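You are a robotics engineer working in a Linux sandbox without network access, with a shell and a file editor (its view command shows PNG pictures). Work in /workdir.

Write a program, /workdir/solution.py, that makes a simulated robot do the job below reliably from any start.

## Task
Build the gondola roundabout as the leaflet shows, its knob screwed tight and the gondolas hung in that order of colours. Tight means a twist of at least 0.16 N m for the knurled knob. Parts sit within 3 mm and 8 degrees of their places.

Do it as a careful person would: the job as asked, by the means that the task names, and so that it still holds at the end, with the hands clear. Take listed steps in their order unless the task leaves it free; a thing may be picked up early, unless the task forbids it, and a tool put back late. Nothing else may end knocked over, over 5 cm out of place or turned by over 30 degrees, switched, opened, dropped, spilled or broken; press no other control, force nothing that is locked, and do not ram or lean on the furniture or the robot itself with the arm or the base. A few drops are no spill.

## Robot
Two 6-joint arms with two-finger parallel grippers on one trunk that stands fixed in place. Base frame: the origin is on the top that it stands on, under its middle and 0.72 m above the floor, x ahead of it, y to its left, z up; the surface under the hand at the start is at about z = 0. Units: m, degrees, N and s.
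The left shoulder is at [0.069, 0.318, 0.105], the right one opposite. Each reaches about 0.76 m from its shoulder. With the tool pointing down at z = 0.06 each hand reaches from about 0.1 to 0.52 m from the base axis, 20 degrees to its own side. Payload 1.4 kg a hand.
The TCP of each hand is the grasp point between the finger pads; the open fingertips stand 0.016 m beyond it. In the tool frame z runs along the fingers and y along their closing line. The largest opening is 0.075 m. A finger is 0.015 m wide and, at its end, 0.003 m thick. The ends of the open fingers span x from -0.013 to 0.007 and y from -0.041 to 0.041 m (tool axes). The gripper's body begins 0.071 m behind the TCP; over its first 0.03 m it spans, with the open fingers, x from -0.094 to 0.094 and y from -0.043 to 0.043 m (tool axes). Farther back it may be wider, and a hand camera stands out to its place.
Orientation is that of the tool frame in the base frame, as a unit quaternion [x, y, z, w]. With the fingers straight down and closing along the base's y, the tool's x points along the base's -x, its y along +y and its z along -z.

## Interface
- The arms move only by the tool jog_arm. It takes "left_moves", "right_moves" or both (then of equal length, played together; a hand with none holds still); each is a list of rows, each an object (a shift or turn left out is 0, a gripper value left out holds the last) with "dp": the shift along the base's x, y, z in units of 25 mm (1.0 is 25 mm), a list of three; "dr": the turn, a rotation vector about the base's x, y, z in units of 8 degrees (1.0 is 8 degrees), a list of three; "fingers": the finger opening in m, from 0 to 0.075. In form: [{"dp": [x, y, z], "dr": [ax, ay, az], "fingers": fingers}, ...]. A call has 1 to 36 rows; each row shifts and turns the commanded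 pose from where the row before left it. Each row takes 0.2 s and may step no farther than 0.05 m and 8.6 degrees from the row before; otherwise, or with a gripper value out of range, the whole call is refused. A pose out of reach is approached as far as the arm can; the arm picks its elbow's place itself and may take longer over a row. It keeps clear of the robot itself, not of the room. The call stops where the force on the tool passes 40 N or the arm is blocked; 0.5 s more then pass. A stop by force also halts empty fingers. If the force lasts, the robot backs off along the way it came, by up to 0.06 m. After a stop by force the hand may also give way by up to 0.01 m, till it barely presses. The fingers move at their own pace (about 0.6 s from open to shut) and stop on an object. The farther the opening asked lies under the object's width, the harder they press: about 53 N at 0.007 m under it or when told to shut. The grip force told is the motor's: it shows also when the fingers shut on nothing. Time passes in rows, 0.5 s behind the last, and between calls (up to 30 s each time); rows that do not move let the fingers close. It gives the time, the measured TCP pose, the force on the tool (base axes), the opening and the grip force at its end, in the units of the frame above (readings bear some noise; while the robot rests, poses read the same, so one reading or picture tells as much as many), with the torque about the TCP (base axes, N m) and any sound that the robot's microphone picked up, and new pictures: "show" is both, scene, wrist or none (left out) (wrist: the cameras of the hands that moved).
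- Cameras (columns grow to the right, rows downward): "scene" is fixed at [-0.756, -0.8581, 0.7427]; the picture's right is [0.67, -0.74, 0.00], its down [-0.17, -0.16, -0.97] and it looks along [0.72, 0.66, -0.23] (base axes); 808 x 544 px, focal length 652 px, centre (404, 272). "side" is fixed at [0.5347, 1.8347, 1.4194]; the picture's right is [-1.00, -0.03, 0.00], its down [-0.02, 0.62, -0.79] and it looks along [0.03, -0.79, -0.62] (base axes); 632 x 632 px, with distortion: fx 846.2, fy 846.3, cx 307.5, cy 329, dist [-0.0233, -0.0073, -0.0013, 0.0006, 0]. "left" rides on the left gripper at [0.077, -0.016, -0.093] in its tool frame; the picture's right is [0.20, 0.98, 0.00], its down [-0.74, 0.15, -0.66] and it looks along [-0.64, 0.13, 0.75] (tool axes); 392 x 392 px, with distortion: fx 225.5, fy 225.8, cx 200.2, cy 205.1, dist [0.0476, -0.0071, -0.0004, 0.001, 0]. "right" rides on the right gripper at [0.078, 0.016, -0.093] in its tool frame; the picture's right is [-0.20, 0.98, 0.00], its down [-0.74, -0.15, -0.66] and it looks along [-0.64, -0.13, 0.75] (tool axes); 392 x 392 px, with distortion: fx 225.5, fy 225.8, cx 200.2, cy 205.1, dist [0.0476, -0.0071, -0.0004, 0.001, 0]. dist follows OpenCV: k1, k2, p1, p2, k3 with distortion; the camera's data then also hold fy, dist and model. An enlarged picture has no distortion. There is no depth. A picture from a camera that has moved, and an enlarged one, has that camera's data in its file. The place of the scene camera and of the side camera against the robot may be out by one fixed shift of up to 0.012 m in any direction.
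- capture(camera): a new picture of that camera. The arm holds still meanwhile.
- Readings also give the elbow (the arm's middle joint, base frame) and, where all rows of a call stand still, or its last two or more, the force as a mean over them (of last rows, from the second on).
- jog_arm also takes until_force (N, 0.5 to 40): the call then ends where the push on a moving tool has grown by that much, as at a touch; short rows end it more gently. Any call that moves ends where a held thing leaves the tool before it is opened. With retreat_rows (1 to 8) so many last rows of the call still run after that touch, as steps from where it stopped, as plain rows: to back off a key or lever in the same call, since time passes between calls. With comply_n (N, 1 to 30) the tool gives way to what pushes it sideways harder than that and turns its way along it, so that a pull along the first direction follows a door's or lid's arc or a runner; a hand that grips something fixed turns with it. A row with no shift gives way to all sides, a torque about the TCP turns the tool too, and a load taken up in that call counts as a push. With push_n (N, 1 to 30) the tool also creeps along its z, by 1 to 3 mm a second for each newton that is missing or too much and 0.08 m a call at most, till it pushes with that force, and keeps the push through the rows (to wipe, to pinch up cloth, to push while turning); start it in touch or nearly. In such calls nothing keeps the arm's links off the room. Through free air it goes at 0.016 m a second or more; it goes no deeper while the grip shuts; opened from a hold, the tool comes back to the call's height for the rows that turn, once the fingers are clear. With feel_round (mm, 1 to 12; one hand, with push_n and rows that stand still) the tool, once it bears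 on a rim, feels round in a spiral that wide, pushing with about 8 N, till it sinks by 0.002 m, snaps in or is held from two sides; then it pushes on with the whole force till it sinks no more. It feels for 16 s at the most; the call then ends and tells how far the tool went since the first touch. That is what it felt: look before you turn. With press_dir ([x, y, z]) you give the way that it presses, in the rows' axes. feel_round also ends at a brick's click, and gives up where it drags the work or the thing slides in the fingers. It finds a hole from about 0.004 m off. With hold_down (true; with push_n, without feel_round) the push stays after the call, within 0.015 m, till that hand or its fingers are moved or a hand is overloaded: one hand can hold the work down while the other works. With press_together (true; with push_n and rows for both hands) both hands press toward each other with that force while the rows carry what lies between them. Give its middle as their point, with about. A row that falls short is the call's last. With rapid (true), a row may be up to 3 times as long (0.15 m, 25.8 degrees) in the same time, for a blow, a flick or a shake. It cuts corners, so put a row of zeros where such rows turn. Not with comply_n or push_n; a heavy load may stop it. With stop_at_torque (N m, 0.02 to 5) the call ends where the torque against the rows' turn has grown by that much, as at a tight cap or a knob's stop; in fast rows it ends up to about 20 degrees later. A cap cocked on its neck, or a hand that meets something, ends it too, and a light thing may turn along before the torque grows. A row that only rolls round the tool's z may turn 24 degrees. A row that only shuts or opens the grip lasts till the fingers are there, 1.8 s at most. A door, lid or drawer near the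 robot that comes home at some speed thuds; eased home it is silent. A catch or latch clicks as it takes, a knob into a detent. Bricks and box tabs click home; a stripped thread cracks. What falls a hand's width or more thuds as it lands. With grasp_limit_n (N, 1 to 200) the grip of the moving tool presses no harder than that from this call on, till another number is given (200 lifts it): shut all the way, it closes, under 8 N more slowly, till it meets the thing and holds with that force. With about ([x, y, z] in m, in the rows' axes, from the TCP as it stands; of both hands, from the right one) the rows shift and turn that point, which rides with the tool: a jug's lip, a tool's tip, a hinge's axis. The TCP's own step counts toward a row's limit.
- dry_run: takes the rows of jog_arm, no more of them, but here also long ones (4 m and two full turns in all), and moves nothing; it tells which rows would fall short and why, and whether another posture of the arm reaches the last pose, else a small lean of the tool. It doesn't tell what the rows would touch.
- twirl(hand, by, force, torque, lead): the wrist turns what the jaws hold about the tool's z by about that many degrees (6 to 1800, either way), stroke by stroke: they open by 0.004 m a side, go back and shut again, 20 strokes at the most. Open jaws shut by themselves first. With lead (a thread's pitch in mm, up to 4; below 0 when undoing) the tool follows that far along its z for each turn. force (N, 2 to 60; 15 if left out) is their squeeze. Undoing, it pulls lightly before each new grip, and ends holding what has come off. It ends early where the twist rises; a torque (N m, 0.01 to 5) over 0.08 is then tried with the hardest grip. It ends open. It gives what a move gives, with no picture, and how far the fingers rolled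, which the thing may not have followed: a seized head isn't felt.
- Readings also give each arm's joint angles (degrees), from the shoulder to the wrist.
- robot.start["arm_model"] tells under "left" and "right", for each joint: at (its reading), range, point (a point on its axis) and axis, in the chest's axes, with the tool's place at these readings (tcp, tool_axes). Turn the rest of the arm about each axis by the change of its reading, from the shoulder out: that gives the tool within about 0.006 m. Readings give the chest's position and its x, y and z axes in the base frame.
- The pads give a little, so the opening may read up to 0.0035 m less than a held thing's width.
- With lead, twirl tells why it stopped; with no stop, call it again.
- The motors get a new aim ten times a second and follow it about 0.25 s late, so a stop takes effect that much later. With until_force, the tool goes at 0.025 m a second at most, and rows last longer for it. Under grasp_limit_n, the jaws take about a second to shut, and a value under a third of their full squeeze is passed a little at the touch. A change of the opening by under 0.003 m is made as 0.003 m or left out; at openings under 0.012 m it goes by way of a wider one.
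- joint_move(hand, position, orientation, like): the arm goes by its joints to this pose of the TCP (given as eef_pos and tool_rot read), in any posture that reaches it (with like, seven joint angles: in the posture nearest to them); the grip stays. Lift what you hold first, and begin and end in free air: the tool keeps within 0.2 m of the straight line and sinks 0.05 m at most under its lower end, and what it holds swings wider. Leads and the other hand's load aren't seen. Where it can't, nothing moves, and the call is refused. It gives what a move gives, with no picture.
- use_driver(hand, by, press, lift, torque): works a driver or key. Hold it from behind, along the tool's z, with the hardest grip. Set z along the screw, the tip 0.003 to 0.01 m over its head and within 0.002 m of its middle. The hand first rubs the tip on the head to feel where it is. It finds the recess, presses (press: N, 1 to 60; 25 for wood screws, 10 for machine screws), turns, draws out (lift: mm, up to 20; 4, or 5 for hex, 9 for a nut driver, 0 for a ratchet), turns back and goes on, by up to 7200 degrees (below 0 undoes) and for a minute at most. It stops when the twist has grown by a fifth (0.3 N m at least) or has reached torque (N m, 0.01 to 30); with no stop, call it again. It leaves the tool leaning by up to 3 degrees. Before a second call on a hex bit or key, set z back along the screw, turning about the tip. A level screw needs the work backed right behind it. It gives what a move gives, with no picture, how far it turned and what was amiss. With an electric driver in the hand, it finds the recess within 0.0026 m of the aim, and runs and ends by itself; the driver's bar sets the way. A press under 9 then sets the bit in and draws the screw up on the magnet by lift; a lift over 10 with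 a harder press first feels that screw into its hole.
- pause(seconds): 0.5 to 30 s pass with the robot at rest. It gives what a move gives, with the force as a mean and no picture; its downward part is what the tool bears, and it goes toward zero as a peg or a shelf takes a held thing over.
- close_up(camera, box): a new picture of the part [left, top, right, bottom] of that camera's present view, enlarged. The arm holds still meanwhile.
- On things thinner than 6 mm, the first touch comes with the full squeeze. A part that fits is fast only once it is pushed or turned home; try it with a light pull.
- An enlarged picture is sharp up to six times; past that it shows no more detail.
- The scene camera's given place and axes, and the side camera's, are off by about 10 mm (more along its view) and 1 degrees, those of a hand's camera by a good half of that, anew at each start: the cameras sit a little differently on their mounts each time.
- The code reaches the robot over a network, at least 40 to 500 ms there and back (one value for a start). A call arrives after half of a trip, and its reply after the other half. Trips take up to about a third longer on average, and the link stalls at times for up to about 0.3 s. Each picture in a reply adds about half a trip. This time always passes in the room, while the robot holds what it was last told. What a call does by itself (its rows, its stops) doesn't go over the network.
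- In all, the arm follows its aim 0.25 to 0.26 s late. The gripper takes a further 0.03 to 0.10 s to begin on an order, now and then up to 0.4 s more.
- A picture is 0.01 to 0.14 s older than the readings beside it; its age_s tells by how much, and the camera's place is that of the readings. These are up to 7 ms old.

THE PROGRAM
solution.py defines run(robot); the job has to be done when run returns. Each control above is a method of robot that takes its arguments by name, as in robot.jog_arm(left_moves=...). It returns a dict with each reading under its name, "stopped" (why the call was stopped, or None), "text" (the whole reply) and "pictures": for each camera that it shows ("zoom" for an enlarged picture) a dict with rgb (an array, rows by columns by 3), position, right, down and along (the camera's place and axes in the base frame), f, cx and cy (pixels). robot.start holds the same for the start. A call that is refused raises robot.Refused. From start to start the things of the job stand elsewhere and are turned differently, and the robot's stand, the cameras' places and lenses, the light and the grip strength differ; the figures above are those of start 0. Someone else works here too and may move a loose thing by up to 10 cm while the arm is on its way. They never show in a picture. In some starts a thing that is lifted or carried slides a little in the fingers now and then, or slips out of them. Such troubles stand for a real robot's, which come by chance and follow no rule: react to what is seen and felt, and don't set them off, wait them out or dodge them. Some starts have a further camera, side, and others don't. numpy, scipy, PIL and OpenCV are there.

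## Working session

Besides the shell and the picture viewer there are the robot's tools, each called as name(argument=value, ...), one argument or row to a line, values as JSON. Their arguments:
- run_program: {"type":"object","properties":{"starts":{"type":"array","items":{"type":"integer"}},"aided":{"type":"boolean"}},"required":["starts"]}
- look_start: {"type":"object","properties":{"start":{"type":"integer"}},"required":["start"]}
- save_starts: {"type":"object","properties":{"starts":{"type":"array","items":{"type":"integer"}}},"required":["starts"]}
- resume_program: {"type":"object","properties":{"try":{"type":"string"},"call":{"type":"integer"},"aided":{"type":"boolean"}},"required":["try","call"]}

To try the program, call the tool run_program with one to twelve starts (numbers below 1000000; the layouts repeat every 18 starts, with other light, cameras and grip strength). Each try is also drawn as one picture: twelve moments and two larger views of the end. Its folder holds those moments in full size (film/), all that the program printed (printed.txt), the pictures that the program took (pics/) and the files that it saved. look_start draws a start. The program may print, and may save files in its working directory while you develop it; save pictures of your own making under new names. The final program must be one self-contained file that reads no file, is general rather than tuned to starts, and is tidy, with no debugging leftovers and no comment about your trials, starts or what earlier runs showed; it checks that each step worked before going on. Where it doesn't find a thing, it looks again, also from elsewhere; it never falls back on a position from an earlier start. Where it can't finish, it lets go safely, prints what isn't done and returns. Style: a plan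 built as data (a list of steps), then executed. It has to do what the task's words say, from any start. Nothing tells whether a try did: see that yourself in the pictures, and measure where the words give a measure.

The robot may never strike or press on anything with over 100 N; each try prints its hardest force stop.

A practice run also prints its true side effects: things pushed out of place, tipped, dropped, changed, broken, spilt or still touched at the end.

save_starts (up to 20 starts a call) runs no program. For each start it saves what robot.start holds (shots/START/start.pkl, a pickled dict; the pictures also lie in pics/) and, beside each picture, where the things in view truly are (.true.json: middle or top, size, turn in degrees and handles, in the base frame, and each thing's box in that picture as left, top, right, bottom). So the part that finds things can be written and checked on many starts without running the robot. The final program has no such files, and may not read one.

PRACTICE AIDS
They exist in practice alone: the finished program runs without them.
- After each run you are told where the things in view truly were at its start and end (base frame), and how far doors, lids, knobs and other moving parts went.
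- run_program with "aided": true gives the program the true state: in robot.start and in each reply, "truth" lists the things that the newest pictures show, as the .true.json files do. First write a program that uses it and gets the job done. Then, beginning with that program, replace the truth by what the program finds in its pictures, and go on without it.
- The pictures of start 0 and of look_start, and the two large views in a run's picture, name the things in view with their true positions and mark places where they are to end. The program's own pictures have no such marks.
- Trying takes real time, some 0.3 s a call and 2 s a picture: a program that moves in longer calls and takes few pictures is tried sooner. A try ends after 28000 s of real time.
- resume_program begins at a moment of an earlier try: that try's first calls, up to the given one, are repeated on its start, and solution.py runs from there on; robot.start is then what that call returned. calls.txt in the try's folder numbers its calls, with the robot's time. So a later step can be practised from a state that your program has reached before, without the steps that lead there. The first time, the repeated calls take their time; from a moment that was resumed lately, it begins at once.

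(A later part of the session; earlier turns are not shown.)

```bash
cd /workdir; ls; wc -l src/*.py; ls dev | head -100; cat src/a_geometry.py src/b_views.py
```

```text
dev
pics
runs
shots
solution.py
src
start0
  242 src/a_geometry.py
  150 src/b_views.py
  103 src/c_shapes.py
  204 src/d_parts.py
  239 src/e_fitting.py
  248 src/f_finding.py
   95 src/g_room.py
  269 src/h_arm.py
  140 src/i_survey.py
  127 src/j_grasps.py
 1817 total
ba.pkl
ba0.py
ba1.py
ba2.pkl
ba2.py
base0.py
build.py
cal0.pkl
cal5.pkl
dimfit.py
dims.py
found0.pkl
found1.pkl
found10.pkl
found11.pkl
found12.pkl
found13.pkl
found14.pkl
found15.pkl
found16.pkl
found17.pkl
found2.pkl
found3.pkl
found4.pkl
found5.pkl
found6.pkl
found7.pkl
found8.pkl
found9.pkl
harness.py
keys.py
kin.py
kin0.py
lay.py
lib.py
m.png
m0.png
m2.png
m9.png
mont.py
o1.txt
o2.txt
sift_cal.py
sv.py
t1.py
t10.py
t11.py
t12.py
t13.py
t14.py
t15.py
t16.py
t17.py
t18.py
t19.py
t2.py
t20.py
t21.py
t22.py
t3.py
t4.py
t5.py
t6.py
t7.py
t8.py
t9.py
toolerr.pkl
x1.py
x2.py
x3.py
x4.py
xa.py
"""Builds the gondola roundabout of the leaflet.

The hands first survey the table, which also calibrates the arms. Then the steps of PLAN are
carried out one by one: a part is found, brought within the left hand's reach and stood upright
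if need be, fitted under the eyes of both hand cameras, and checked. Units: m, degrees, N.
"""
import copy
import itertools
import math
from dataclasses import dataclass
from functools import cached_property, lru_cache

import cv2
import numpy as np
from scipy import ndimage
from scipy.sparse.csgraph import dijkstra
from scipy.spatial.distance import cdist
from scipy.spatial.transform import Rotation

MM = 0.001
UP = np.array([0.0, 0.0, 1.0])


class Trouble(Exception):
    """Something did not go as planned; the step may be tried again."""


# ---------------------------------------------------------------- poses (4 x 4 matrices, or stacks of them)

def turn(axis, degrees):
    """A turn about the x (0), y (1) or z (2) axis."""
    c, s = np.cos(np.radians(degrees)), np.sin(np.radians(degrees))
    i, j = (axis + 1) % 3, (axis + 2) % 3
    pose = np.zeros(np.shape(degrees) + (4, 4)) + np.eye(4)
    pose[..., i, i], pose[..., i, j], pose[..., j, i], pose[..., j, j] = c, -s, s, c
    return pose


def shift(vector):
    pose = np.zeros(np.shape(vector)[:-1] + (4, 4)) + np.eye(4)
    pose[..., :3, 3] = vector
    return pose


def pose_of(position, rotvec=(0, 0, 0)):
    pose = shift(position)
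    pose[:3, :3] = cv2.Rodrigues(np.radians(np.asarray(rotvec, float)))[0]
    return pose


def inverse(pose):
    return np.linalg.inv(pose)


def apply(pose, points):
    if np.ndim(points) == 1:
        return pose[..., :3, :3] @ np.asarray(points, float) + pose[..., :3, 3]
    return np.asarray(points, float) @ np.swapaxes(pose[..., :3, :3], -1, -2) + pose[..., None, :3, 3]


def raised(pose, height):
    return shift(np.multiply.outer(height, UP)) @ pose


def difference(start, end):
    """The shift and the rotation vector, in base axes, that lead from one pose to another."""
    rotvec = Rotation.from_matrix(end[:3, :3] @ start[:3, :3].T).as_rotvec(degrees=True)
    return end[:3, 3] - start[:3, 3], rotvec


def moved(pose, by, rotvec=(0, 0, 0)):
    """The pose shifted, and turned about its own origin, in base axes."""
    result = pose_of((0, 0, 0), rotvec) @ pose
    result[:3, 3] = pose[:3, 3] + by
    return result


def norm(vector):
    return np.sqrt(np.einsum("...i,...i", vector, vector))


def unit(vector):
    return vector / np.maximum(norm(vector), 1e-12)[..., None]


def wrap(degrees, period=360.0):
    return (degrees + period / 2) % period - period / 2


def bearing(vector):
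    return np.degrees(np.arctan2(vector[..., 1], vector[..., 0]))


def heading(degrees):
    return turn(2, degrees)[..., :3, 0]


def angle(one, other):
    return np.degrees(np.arccos(np.clip((unit(one) * unit(other)).sum(-1), -1, 1)))


def lean(pose):
    """The angle between a pose's z axis and the vertical."""
    return angle(pose[..., :3, 2], UP)


def upright(position, yaw=0.0):
    return shift(position) @ turn(2, yaw)


def pointing(yaw, tilt):
    """The tool pointing down, its fingers then swung by tilt toward the bearing yaw."""
    return turn(2, yaw) @ turn(1, 180 - np.asarray(tilt))


# ---------------------------------------------------------------- kinematics

UPPER_ARM, FOREARM, WRIST_LINK = 0.264, (0.245, 0.0, 0.06), 0.074
TCP_FROM_WRIST = np.array([0.0441, 0.0, 0.1662])
LINK_MASSES = (1.47, 0.98, 0.47, 0.4, 0.7)
SAG = np.array([0.0, 0.065, 0.065, 0.4, 0.35, 0.0])  # degrees per N m of gravity load
ARM_SPREAD = np.array([10 * MM] * 3 + [0.8, 0.8, 0.1]      # how far off may be: the arm's stand,
                      + [1, 1, 1, 3, 3, 3]                 # its joints,
                      + [0.8 * MM] * 3 + [0.35] * 3        # its camera on the tool,
                      + [0.3] * 2)                         # and the sag of arm and wrist, as a share


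class Kinematics:
    """One arm. Joints: yaw, shoulder, elbow, wrist pitch, wrist swing, roll.

    flange() is the pose that the robot reads; camera() and tool() add what calibration found.
    """

    def __init__(self, side, start):
        self.side, self.sign = side, 1 if side == "left" else -1
        model = start["arm_model"][side]
        self.foot = np.array([*model["point"][0][:2], 0.0]) + start["chest position"]
        ends = [self.joints_of(angles) for angles in np.transpose(model["range"])]
        self.low, self.high = np.min(ends, 0), np.max(ends, 0)
        self.take_mount(start)

    def take_mount(self, reply):
        """Takes the hand camera's place on the tool from a reply that holds its picture."""
        self.told_mount = inverse(self.flange_read(reply)) @ camera_pose(reply["pictures"][self.side])
        self.camera_in_tool = self.told_mount
        self.set_calibration(np.zeros_like(ARM_SPREAD))

    def set_calibration(self, values):
        """The values are those that ARM_SPREAD lists."""
        self.calibration = values
        stand, self.offsets, mount, sag = np.split(values, (6, 12, 18))
        self.stand = pose_of(self.foot + stand[:3], stand[3:]) @ shift(-self.foot)
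        self.mount = moved(self.camera_in_tool, mount[:3], mount[3:])
        self.sag = SAG * (1 + np.repeat(sag, 3))

    def flange_read(self, reply):
        rotvec = Rotation.from_quat(reply[f"{self.side}_tool_rot"]).as_rotvec(degrees=True)
        return pose_of(reply[f"{self.side}_eef_pos"], rotvec)

    def joints_of(self, angles):
        s = self.sign
        return np.array([-s * angles[0], angles[1], angles[3], angles[4], s * (angles[5] - 90), -s * angles[6]])

    def frames(self, q):
        """The frames behind each of the six joints, and the flange."""
        q = np.moveaxis(q, -1, 0)
        yaw = shift(self.foot) @ turn(2, q[0])
        shoulder = yaw @ shift((0.02, 0, 0)) @ turn(1, q[1])
        elbow = shoulder @ shift((0, 0, UPPER_ARM)) @ turn(1, q[2] - 90)
        pitch = elbow @ shift(FOREARM) @ turn(1, q[3])
        swing = pitch @ shift((WRIST_LINK, 0, 0)) @ turn(2, q[4])
        roll = swing @ turn(0, q[5])
        return yaw, shoulder, elbow, pitch, swing, roll, roll @ (turn(1, 90) @ shift(TCP_FROM_WRIST))

    def flange(self, q):
        return self.frames(q)[-1]

    def flange_joints(self, pose):
        """The joints that give this flange pose, whatever their limits; NaN if out of reach."""
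        wrist = apply(pose, -TCP_FROM_WRIST) - self.foot
        yaw = bearing(wrist)
        m = turn(2, -yaw) @ pose
        swing = np.arcsin(np.clip(m[..., 1, 2], -1, 1))
        pitch = np.arctan2(-m[..., 2, 2], m[..., 0, 2])
        roll = np.arctan2(m[..., 1, 0], m[..., 1, 1])
        out = norm(wrist[..., :2]) - 0.02 - WRIST_LINK * np.cos(pitch)
        high = wrist[..., 2] + WRIST_LINK * np.sin(pitch)
        fore = math.hypot(*FOREARM)
        cosine = (out * out + high * high - UPPER_ARM ** 2 - fore ** 2) / (2 * UPPER_ARM * fore)
        bend = np.arccos(np.where(np.abs(cosine) < 1, cosine, np.nan))
        shoulder = np.arctan2(out, high) - np.arctan2(fore * np.sin(bend), UPPER_ARM + fore * cosine)
        elbow = bend + math.atan2(FOREARM[2], FOREARM[0])
        return np.degrees(np.stack([np.radians(yaw), shoulder, elbow, pitch - shoulder - elbow + math.pi / 2,
                                    swing, roll], -1))

    def slack(self, q):
        """Degrees left to the nearest joint limit, or to a nearly stretched elbow."""
        left = np.minimum(np.minimum(q - self.low, self.high - q).min(-1), (q[..., 2] - 25) / 2)
        return np.nan_to_num(left, nan=-180.0)

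    def axes(self, q):
        """A point on each joint's axis, the axes, and the flange."""
        frames = self.frames(q)
        return (np.stack([f[..., :3, 3] for f in frames[:6]], -2),
                np.stack([f[..., :3, k] for f, k in zip(frames, (2, 1, 1, 1, 2, 0))], -2), frames[6])

    def slopes(self, q, point):
        """How a point carried by the tool shifts (m) and turns, per degree of each joint."""
        at, axes, _ = self.axes(q)
        return np.c_[np.radians(np.cross(axes, point - at)), axes].T

    def weight_torques(self, q):
        at, axes, flange = self.axes(q)
        centres = np.concatenate([(at[..., 1:4, :] + at[..., 2:5, :]) / 2, at[..., 4:5, :],
                                  apply(flange, [(-0.044, 0, -0.09)])], -2)
        carried = np.triu(np.ones((6, 5)), -1) * LINK_MASSES
        lever = carried @ centres - carried.sum(1)[:, None] * at
        return 9.81 * (axes[..., 1] * lever[..., 0] - axes[..., 0] * lever[..., 1])

    def bent(self, q):
        """How far the joints truly are from their readings."""
        return self.offsets + self.sag * self.weight_torques(q)

    def camera(self, q):
        return self.stand @ self.flange(q + self.bent(q)) @ self.mount

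    def tool(self, q):
        return self.camera(q) @ inverse(self.camera_in_tool)

    def joints(self, tool):
        """The readings at which the tool truly has this pose; NaN if out of reach."""
        true = self.flange_joints(inverse(self.stand) @ tool @ (self.camera_in_tool @ inverse(self.mount)))
        return true - self.bent(true - self.offsets)


def camera_pose(picture):
    pose = shift(picture["position"])
    axes = np.transpose([picture["right"], picture["down"], picture["along"]])
    pose[:3, :3] = Rotation.from_matrix(axes).as_matrix()
    return pose


# ---------------------------------------------------------------- the robot's body (lengths in mm)

WIDE = 75 * MM
# Cross-sections of a finger in the tool frame: z, x of its back edge, x of its front edge, thickness.
FINGER = np.array([(16, -5.5, 6, 2.9), (-12.5, -27.8, 7.7, 6.7), (-32, -43.5, 8.5, 14),
                   (-45, -66, 8.5, 21), (-53, -94, 8.5, 26), (-70, -94, 8.5, 27)])
GRIPPER_PLATE = np.array(list(itertools.product((-94, 8), (-46, 46), (-87, -62))))


def finger_rings(side, opening):
    """The corners of the cross-sections of the finger on one side (1 or -1)."""
    rings = [[(front, 0, z), (front, side * thick, z), (back, side * thick, z), (back, 0, z)][::side]
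             for z, back, front, thick in FINGER]
    return np.array(rings) * MM + (0, side * opening / 2, 0)


def gripper_blocks(opening):
    """The corners of convex blocks that make up the fingers and their plate."""
    fingers = [finger_rings(side, opening) for side in (-1, 1)]
    return [GRIPPER_PLATE * MM] + [np.r_[a, b] for rings in fingers for a, b in zip(rings, rings[1:])]


def balls(start, end, radius, count):
    """A row of balls, each as x, y, z, radius."""
    return np.c_[np.linspace(start, end, count), np.full(count, radius)] * MM


def finger_balls():
    rows = []
    for z in (14.5, 10.5, 6, 1, -5, -12, -20, -30, -42, -58):
        back, front, thick = (np.interp(-z, -FINGER[:, 0], column) for column in FINGER[:, 1:].T)
        r = thick / 2
        rows.append(balls((back + r, r, z), (front - r, r, z), r, 3 if z > 10 else 5))
    return np.concatenate(rows)


FINGER_BALLS = finger_balls()
UPPER_ARM_BALLS = balls((0, 0, 30), (0, 0, 264), 50, 6)
FOREARM_BALLS = balls((50, 0, 60), (245, 0, 60), 42, 6)
HAND_BALLS = np.concatenate([balls((-81, y, -75), (-5, y, -75), 16, 4) for y in (-34, -11, 11, 34)]
                            + [balls((-44, 0, -105), (-44, 0, -135), 34, 2)])
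WRIST_BALLS = balls((74, 0, 0), (74, 0, 60), 42, 2)
LEFT_CAMERA_BALLS = np.r_[balls((-10, -4, -122), (65, -15, -114), 11, 6), balls((86, -18, -104), (86, -18, -104), 24, 1)]


def placed(pose, some_balls):
    centres = apply(pose, some_balls[:, :3])
    return np.concatenate([centres, np.broadcast_to(some_balls[:, 3:], centres.shape[:-1] + (1,))], -1)


def link_balls(kin, q):
    frames = [kin.stand @ frame for frame in kin.frames(q + kin.offsets)]
    return np.concatenate([placed(frames[1], UPPER_ARM_BALLS), placed(frames[2], FOREARM_BALLS),
                           placed(frames[3], WRIST_BALLS)], -2)


def hand_balls(kin, opening):
    """The hand in the tool frame: camera, body and fingers."""
    finger = FINGER_BALLS + (0, opening / 2, 0, 0)
    return np.r_[LEFT_CAMERA_BALLS * (1, kin.sign, 1, 1), HAND_BALLS, finger, finger * (1, -1, 1, 1)]


# ---------------------------------------------------------------- pictures

class View:
    """A picture with its camera. Hand cameras are placed by the calibrated kinematics."""

    def __init__(self, picture, kin=None, opening=0.0):
        self.rgb = np.ascontiguousarray(picture["rgb"], np.uint8)
        self.size = np.array(self.rgb.shape[1::-1])
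        self.focal = np.array([picture["f"], picture.get("fy", picture["f"])])
        self.centre = np.array([picture["cx"], picture["cy"]]) - 0.5
        self.dist = np.array(picture["dist"], float) if "dist" in picture else None
        self.kin, self.opening = kin, opening
        self.pose = camera_pose(picture)
        self.clear = np.ones(self.rgb.shape[:2], np.uint8)
        if kin:
            self.q = kin.flange_joints(self.pose @ inverse(kin.told_mount))
            self.place()

    def place(self):
        self.pose = self.kin.camera(self.q)
        self.tool = self.pose @ inverse(self.kin.camera_in_tool)

    def hide(self, blocks, margin):
        """Marks what these convex blocks cover, and margin pixels round it, as not to be used."""
        covered = np.zeros_like(self.clear)
        for corners in blocks:
            if self.depth(corners).min() > 0.01:
                outline = np.clip(self.project(corners), -20000, 20000).round().astype(np.int32)
                cv2.fillConvexPoly(covered, cv2.convexHull(outline), 1)
        self.clear[cv2.distanceTransform(1 - covered, cv2.DIST_L2, 3) <= margin] = 0

    def hide_balls(self, some_balls):
        for ball in some_balls[self.depth(some_balls[:, :3]) > 0.03]:
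            across = np.cross(unit(ball[:3] - self.pose[:3, 3]), heading(np.arange(0, 360, 30)) @ self.pose[:3, :3].T)
            outline = np.clip(self.project(ball[:3] + unit(across) * (ball[3] + 3 * MM)), -20000, 20000)
            cv2.fillConvexPoly(self.clear, cv2.convexHull(outline.round().astype(np.int32)), 0)

    def hide_own_gripper(self, margin):
        """margin is in metres at the fingertips."""
        self.clear[:] = 1
        self.hide([apply(self.tool, block) for block in gripper_blocks(self.opening)],
                  margin / 0.12 * self.focal[0])

    def depth(self, points):
        return (np.asarray(points, float) - self.pose[:3, 3]) @ self.pose[:3, 2]

    def project(self, points):
        local = (np.asarray(points, float) - self.pose[:3, 3]) @ self.pose[:3, :3]
        flat = local[..., :2] / np.maximum(local[..., 2:], 1e-4)
        if self.dist is not None:
            k1, k2, p1, p2 = self.dist[:4]
            near = np.clip(flat, -1.2, 1.2)
            x, y = near[..., 0], near[..., 1]
            r2 = x * x + y * y
            flat = flat * (1 + k1 * r2 + k2 * r2 * r2)[..., None] + np.stack(
                [2 * p1 * x * y + p2 * (r2 + 2 * x * x), p1 * (r2 + 2 * y * y) + 2 * p2 * x * y], -1)
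        return flat * self.focal + self.centre

    def local_rays(self, pixels):
        flat = (np.reshape(pixels, (-1, 2)).astype(float) - self.centre) / self.focal
        if self.dist is not None:
            flat = cv2.undistortPoints(flat[:, None], np.eye(3), self.dist)[:, 0]
        return unit(np.c_[flat, np.ones(len(flat))])

    def on_level(self, pixels, height):
        """Where the rays of these pixels meet a level plane."""
        rays = self.local_rays(pixels) @ self.pose[:3, :3].T
        return self.pose[:3, 3] + rays * ((height - self.pose[2, 3]) / np.minimum(rays[:, 2:], -1e-3))

    def shows(self, pixels, border=1):
        inside = ((pixels >= border) & (pixels <= self.size - 1 - border)).all(-1)
        index = np.clip(pixels, 0, self.size - 1).round().astype(int)
        return inside & (self.clear[index[..., 1], index[..., 0]] > 0)

    def scale(self, point):
        """Pixels per metre at a point."""
        return self.focal[0] / max(self.depth(point), 0.02)


def sample(image, pixels):
    """Interpolated values of an image at an array of pixel positions."""
    flat = np.reshape(pixels, (-1, 2)).astype(np.float32)
    width = 1024
    grid = np.resize(flat, (-(-len(flat) // width), width, 2))
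    values = cv2.remap(image, grid, None, cv2.INTER_LINEAR, borderMode=cv2.BORDER_REPLICATE)
    return values.reshape(grid.shape[0] * width, -1)[:len(flat)].reshape(pixels.shape[:-1] + image.shape[2:])
```

```bash
cd /workdir; cat src/c_shapes.py src/d_parts.py
```

```text
# ---------------------------------------------------------------- shapes

@dataclass
class Face:
    corners: np.ndarray   # four, counter-clockwise seen from outside; a triangle repeats one
    colour: str
    play: float = 0.0     # how far the real outline may lie from this one


def lathe(profile, colour, centre=(0, 0), play=0.0, sides=28):
    """A body of revolution. The profile, (r, z[, colour from here on]) in mm, runs up the outside."""
    angles = np.arange(sides + 1) % sides * 2 * math.pi / sides
    circle = np.c_[np.cos(angles), np.sin(angles)] * (1 + (math.pi / sides) ** 2 / 4)
    rings = [np.c_[circle * r + centre, np.full(sides + 1, z)] * MM for r, z, *_ in profile]
    faces = []
    for point, low, high in zip(profile, rings, rings[1:]):
        colour = point[2] if len(point) > 2 else colour
        faces += [Face(np.array([low[k], low[k + 1], high[k + 1], high[k]]), colour, play * MM)
                  for k in range(sides)]
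    return faces


def tube(radius, height, colour, bore=4.75, chamfer=0.8):
    c = chamfer
    return lathe([(bore, c), (bore + c, 0), (radius - c, 0), (radius, c), (radius, height - c),
                  (radius - c, height), (bore + c, height), (bore, height - c, "any"), (bore, c)], colour)


def block(xs, ys, zs, colour, yaw=0.0):
    corners = apply(turn(2, yaw), np.array(list(itertools.product(xs, ys, zs))) * MM)
    sides = ((0, 1, 3, 2), (4, 6, 7, 5), (0, 4, 5, 1), (2, 3, 7, 6), (0, 2, 6, 4), (1, 5, 7, 3))
    return [Face(corners[list(side)], colour) for side in sides]


class Shape:
    """A surface of flat faces that tells which of its edges and colours a camera would see."""

    def __init__(self, faces, period=0):
        self.period = period   # it looks the same after this turn about z; 0 if it is round
        self.corners = np.array([face.corners for face in faces])
        self.colours = np.array([face.colour for face in faces])
        area = np.cross(self.corners[:, 2] - self.corners[:, 0], self.corners[:, 3] - self.corners[:, 1])
        self.normals, self.areas, self.centres = unit(area), norm(area) / 2, self.corners.mean(1)
        shared = {}
        for number, corners in enumerate(np.round(self.corners, 6)):
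            for a, b in zip(map(tuple, corners), map(tuple, np.roll(corners, -1, 0))):
                if a != b:
                    shared.setdefault((min(a, b), max(a, b)), []).append(number)
        self.edges = np.array(list(shared))
        self.beside = np.array([(numbers[0], numbers[-1]) for numbers in shared.values()])
        one, other = self.beside.T
        self.play = np.array([face.play for face in faces])[one]
        self.painted = (one == other) | (self.colours[one] != self.colours[other])
        self.creased = (self.normals[one] * self.normals[other]).sum(1) < 0.8
        points = self.corners.reshape(-1, 3)
        self.middle = (points.min(0) + points.max(0)) / 2
        self.reach = norm(points - self.middle).max()

    def crossings(self, points, eye):
        """Which of the rays to these points (in the shape's frame) meet a face, and which do before their point."""
        height = ((eye - self.centres) * self.normals).sum(1)
        front = height > 0
        corners, rays = self.corners[front] - eye, (points - eye).astype(np.float32)
        walls = np.cross(np.roll(corners, -1, 1), corners).astype(np.float32)
        meet = rays @ walls[:, 0].T >= 0
        for k in (1, 2, 3):
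            meet &= rays @ walls[:, k].T >= 0
        before = -(rays - 0.6 * MM * unit(rays)) @ self.normals[front].T.astype(np.float32) > height[front]
        return meet.any(1), (meet & before).any(1)

    def hides(self, points, eye):
        return self.crossings(points, eye)[1]

    def outline(self, eye, count):
        """About count points on the visible edges: place, direction, weight and play."""
        front = (((eye - self.centres) * self.normals).sum(1) > 0)[self.beside]
        visible = (front[:, 0] != front[:, 1]) | ((self.painted | self.creased) & front.any(1))
        run = self.edges[:, 1] - self.edges[:, 0]
        which, share = spread_evenly(norm(np.cross(run, unit(self.edges[:, 0] - eye))) * visible, int(count * 1.4))
        points = self.edges[which, 0] + run[which] * share[:, None]
        inner, behind = self.crossings(points + 0.1 * MM * self.normals[self.beside[which]].sum(1), eye)
        weights = np.where(inner & ~self.painted[which], 0.3, 1.0)
        return [values[~behind] for values in (points, unit(run[which]), weights, self.play[which])]

    def skin(self, eye, count):
        """About count points on the visible faces, and their colours."""
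        facing = np.maximum((unit(eye - self.centres) * self.normals).sum(1) - 0.2, 0)
        which, u = spread_evenly(self.areas * facing * (self.colours != "any"), count)
        u, v = 0.1 + 0.8 * u[:, None], 0.1 + 0.8 * (np.arange(count) * 0.618 % 1)[:, None]
        a, b, c, d = self.corners[which].transpose(1, 0, 2)
        points = (a * (1 - u) + b * u) * (1 - v) + (d * (1 - u) + c * u) * v
        seen = ~self.hides(points, eye)
        return points[seen], self.colours[which[seen]]


def spread_evenly(sizes, count):
    """Deals count marks over pieces of these sizes: each mark's piece, and how far into it."""
    ends = np.cumsum(sizes)
    marks = (np.arange(count) + 0.5) / count * ends[-1]
    which = np.searchsorted(ends, marks)
    return which, 1 - (ends[which] - marks) / np.maximum(sizes[which], 1e-12)


# ---------------------------------------------------------------- the parts (lengths in mm)

COLOURS = {  # hue, saturation, value
    "red": ((-10, 10), (0.55, 1), (0.22, 1)),
    "orange": ((15, 27), (0.77, 1), (0.35, 1)),
    "yellow": ((36, 52), (0.7, 1), (0.32, 1)),
    "green": ((72, 135), (0.35, 0.75), (0.12, 0.8)),
    "blue": ((212, 238), (0.42, 0.85), (0.16, 0.8)),
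    "purple": ((275, 315), (0.36, 0.75), (0.16, 0.8)),
    "brown": ((14, 23), (0.42, 0.75), (0.18, 0.56)),
    "wood": ((27, 36), (0.38, 0.68), (0.3, 1)),
    "brass": ((33, 48), (0.68, 1), (0.28, 1)),
    "cream": ((26, 46), (0.18, 0.37), (0.35, 1)),
    "white": ((0, 360), (0, 0.2), (0.6, 1)),
    "grey": ((-10, 60), (0.04, 0.25), (0.12, 0.58)),
    "dark": ((0, 360), (0, 1), (0, 0.3)),
    "felt": ((0, 360), (0, 0.25), (0.2, 0.55)),
    "steel": ((0, 360), (0, 0.65), (0, 1)),
    "any": ((0, 360), (0, 1), (0, 1)),
}


@dataclass
class Solid:
    """A cylinder or a box that has to be kept clear of."""
    pose: np.ndarray
    half: np.ndarray
    round: bool

    def at(self, pose):
        return Solid(pose @ self.pose, self.half, self.round)

    @property
    def corners(self):
        return apply(self.pose, np.array(list(itertools.product((-1, 1), repeat=3))) * self.half)

    def distances(self, points):
        local = np.abs((points - self.pose[:3, 3]) @ self.pose[:3, :3])
        if self.round:
            local[:, 0], local[:, 1] = np.hypot(local[:, 0], local[:, 1]), -1.0
        over = local - self.half
        return norm(np.maximum(over, 0)) + np.minimum(over.max(1), 0)


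def drum(radius, bottom, top, centre=(0, 0)):
    return Solid(shift(np.array([*centre, (bottom + top) / 2]) * MM),
                 np.array([radius, radius, (top - bottom) / 2]) * MM, True)


def box(xs, ys, zs, yaw=0.0):
    ends = np.array([xs, ys, zs]) * MM
    return Solid(turn(2, yaw) @ shift(ends.mean(1)), np.ptp(ends, axis=1) / 2, False)


@dataclass(eq=False)
class Kind:
    """A kind of thing. Its frame stands in the middle of its foot, z up."""
    shape: Shape
    colour: str
    solids: list
    radius: float
    height: float
    lying: tuple = None     # when it lies: the angle of its axis, the height of its foot's middle
    grips: tuple = ()       # the heights at which the pads may hold it, and its widths there
    sure: float = 0.42      # a fit with this score leaves no doubt
    reversible: bool = False
    steady: bool = True     # it may be stood on the table

    @cached_property
    def spot(self):
        """The middle of what has its colour."""
        own = self.shape.colours == self.colour
        return np.average(self.shape.centres[own], 0, self.shape.areas[own]) * UP

    @cached_property
    def balls(self):
        """Small balls spread evenly over its surface."""
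        points = np.r_[self.shape.edges[:, 0], self.shape.edges.mean(1)]
        chosen = points[:1]
        while len(chosen) < 60:
            chosen = np.r_[chosen, [points[cdist(points, chosen).min(1).argmax()]]]
        return np.c_[chosen, np.zeros(len(chosen))]


PLATE_TOP, MAST_TOP, SOCKET_DEPTH, SOCKET_OFFSET = 21, 178, 12, 78
SOCKETS = {"near right": (-1, -1, "blue"), "near left": (-1, 1, "red"),
           "far right": (1, -1, "green"), "far left": (1, 1, "green")}


def base_kind():
    top = PLATE_TOP + 0.2
    faces = block((-100, 100), (-100, 100), (2.8, PLATE_TOP), "white")
    faces += lathe([(4, PLATE_TOP), (4, MAST_TOP - 1), (3, MAST_TOP), (0, MAST_TOP)], "steel", sides=16)
    for x, y, colour in SOCKETS.values():
        faces += lathe([(12.95, top), (4.5, top)], colour, (x * SOCKET_OFFSET, y * SOCKET_OFFSET), sides=20)
    return Kind(Shape(faces, 360), "white", [box((-100, 100), (-100, 100), (0, PLATE_TOP)), drum(4, 0, MAST_TOP)],
                100, PLATE_TOP)


TRAY_X, TRAY_Y, TRAY_TOP = (-129, 147), (-591, 390), 9
HOLDERS, HOLDER_HEIGHT = [(105, 151.4 + 68 * k) for k in range(4)], 10


def tray_kind():
    """The tray with its peg holders. Its frame lies on the felt, where the base is set out."""
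    (x0, x1), (y0, y1), rim = TRAY_X, TRAY_Y, 5
    felt = np.array([(x0 + rim, y0 + rim, 0), (x1 - rim, y0 + rim, 0), (x1 - rim, y1 - rim, 0), (x0 + rim, y1 - rim, 0)])
    faces = [Face(felt * MM, "felt")]
    for centre in HOLDERS:
        faces += lathe([(12, 0), (12, HOLDER_HEIGHT), (5.7, HOLDER_HEIGHT)], "wood", centre, sides=20)
    solids = [drum(12, 0, HOLDER_HEIGHT, centre) for centre in HOLDERS]
    return Kind(Shape(faces, 360), "felt", solids, 0, 0)


def wheel_kind():
    faces = tube(15, 24, "grey") + lathe([(49.6, 0), (57, 0), (57, 7.5), (49.6, 7.5), (49.6, 0)], "dark", sides=36)
    solids = [drum(15, 0, 24), drum(57, 0, 7.5)]
    for yaw in range(0, 360, 60):
        fork = [((57.5, 66), (-10, 10), (0, 11))]
        for side in ((4, 10), (-10, -4)):
            fork += [((66, 86.5), side, (0, 8)), ((86.5, 91), side, (0, 10.7))]
        faces += block((14, 49.6), (-4.8, 4.8), (0, 7.3), "grey", yaw)
        faces += [face for ends in fork for face in block(*ends, "grey", yaw)]
        solids += [box(*ends, yaw) for ends in fork]
    return Kind(Shape(faces, 60), "grey", solids, 91, 24, grips=((19, 30),), sure=0.3)


def tube_kind(radius, height, colour, grip):
    return Kind(Shape(tube(radius, height, colour)), colour, [drum(radius, 0, height)], radius, height,
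                lying=(90, radius), grips=((grip, 2 * radius),), sure=0.6 if radius > 20 else 0.47, reversible=True)


def roof_kind():
    profile = [(4.7, 0), (29, 0), (29, 3), (12, 12), (12, 21.2), (11.2, 22), (5.5, 22), (4.7, 21.2, "any"), (4.7, 0)]
    return Kind(Shape(lathe(profile, "brown")), "brown", [drum(29, 0, 6), drum(22, 0, 10), drum(12, 0, 22)],
                29, 22, grips=((20.5, 24),))


def knob_kind():
    profile = [(0, 0, "any"), (4, 0, "red"), (14.8, 0), (14.8, 12), (13.8, 12.3), (11.8, 18), (0, 18.5)]
    return Kind(Shape(lathe(profile, "red", play=0.25)), "red", [drum(15, 0, 18)], 15, 18,
                lying=(90, 14.5), grips=((11, 29.5),))


FLAG_THICKNESS = 9


def flag_kind(colour):
    faces = lathe([(0, 0), (3.2, 0), (4, 0.8), (4, 63.3), (3.3, 64), (0, 64)], "wood", sides=16)
    faces += block((-4.4, 4.4), (-12.9, 12.9), (42, 61.6), colour)
    return Kind(Shape(faces, 180), colour, [drum(4, 0, 64), box((-4.5, 4.5), (-13, 13), (42, 62))], 13, 64,
                lying=(90, 4.3), grips=((54, 26),), steady=False)


def fir_kind():
    profile = [(0, 0), (3.2, 0), (4, 0.8), (4, 22, "green"), (11.5, 22), (11.5, 27.5), (15, 29.3), (10, 40),
               (12.5, 41.4), (7.2, 52.8), (8.9, 53.5), (3, 69), (0, 69)]
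    return Kind(Shape(lathe(profile, "wood", play=0.2, sides=20)), "green",
                [drum(4, 0, 22), drum(15, 22, 39), drum(12.5, 39, 53), drum(9, 53, 69)], 15, 69,
                lying=(102, 21), grips=((31, 30),), steady=False)


def gondola_kind(colour):
    body = [(0, 0), (13, 0), (16.8, 4.7), (17.5, 16, "dark"), (17.5, 26, colour), (16.5, 30), (14.3, 34), (0, 39)]
    head = [(0, 60), (7, 60), (7.8, 60.8), (7.8, 73.2), (7, 74), (0, 74)]
    faces = (lathe(body, colour, play=1.2, sides=20) + lathe([(2.5, 38), (2.5, 60)], "steel", sides=12)
             + lathe(head, colour, sides=20))
    return Kind(Shape(faces), colour, [drum(17.5, 0, 38), drum(2.4, 38, 60), drum(7.8, 60, 74)], 17, 74,
                lying=(90, 17), grips=((71.5, 15.6), (20, 36)))


KINDS = {  # the most telling ones first
    "tray": tray_kind(),
    "base": base_kind(),
    **{f"{colour} gondola": gondola_kind(colour)
       for colour in ("blue", "yellow", "red", "purple", "orange", "green")},
    "wheel": wheel_kind(),
    "fir": fir_kind(),
    "knob": knob_kind(),
    "short sleeve": tube_kind(10, 24, "red", 17),
    **{f"{colour} flag": flag_kind(colour) for colour in ("blue", "red")},
    "roof": roof_kind(),
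    "house": tube_kind(26, 30, "cream", 22),
    "long sleeve": tube_kind(12, 36, "wood", 28),
    "ring": tube_kind(13, 9, "brass", 10),
}


@dataclass(eq=False)
class Thing:
    name: str
    kind: Kind
    pose: np.ndarray = None   # None while it is in a hand or has not been found
    fitted: bool = False

    @property
    def middle(self):
        return apply(self.pose, self.kind.shape.middle)

    @property
    def solids(self):
        return [solid.at(self.pose) for solid in self.kind.solids]
```

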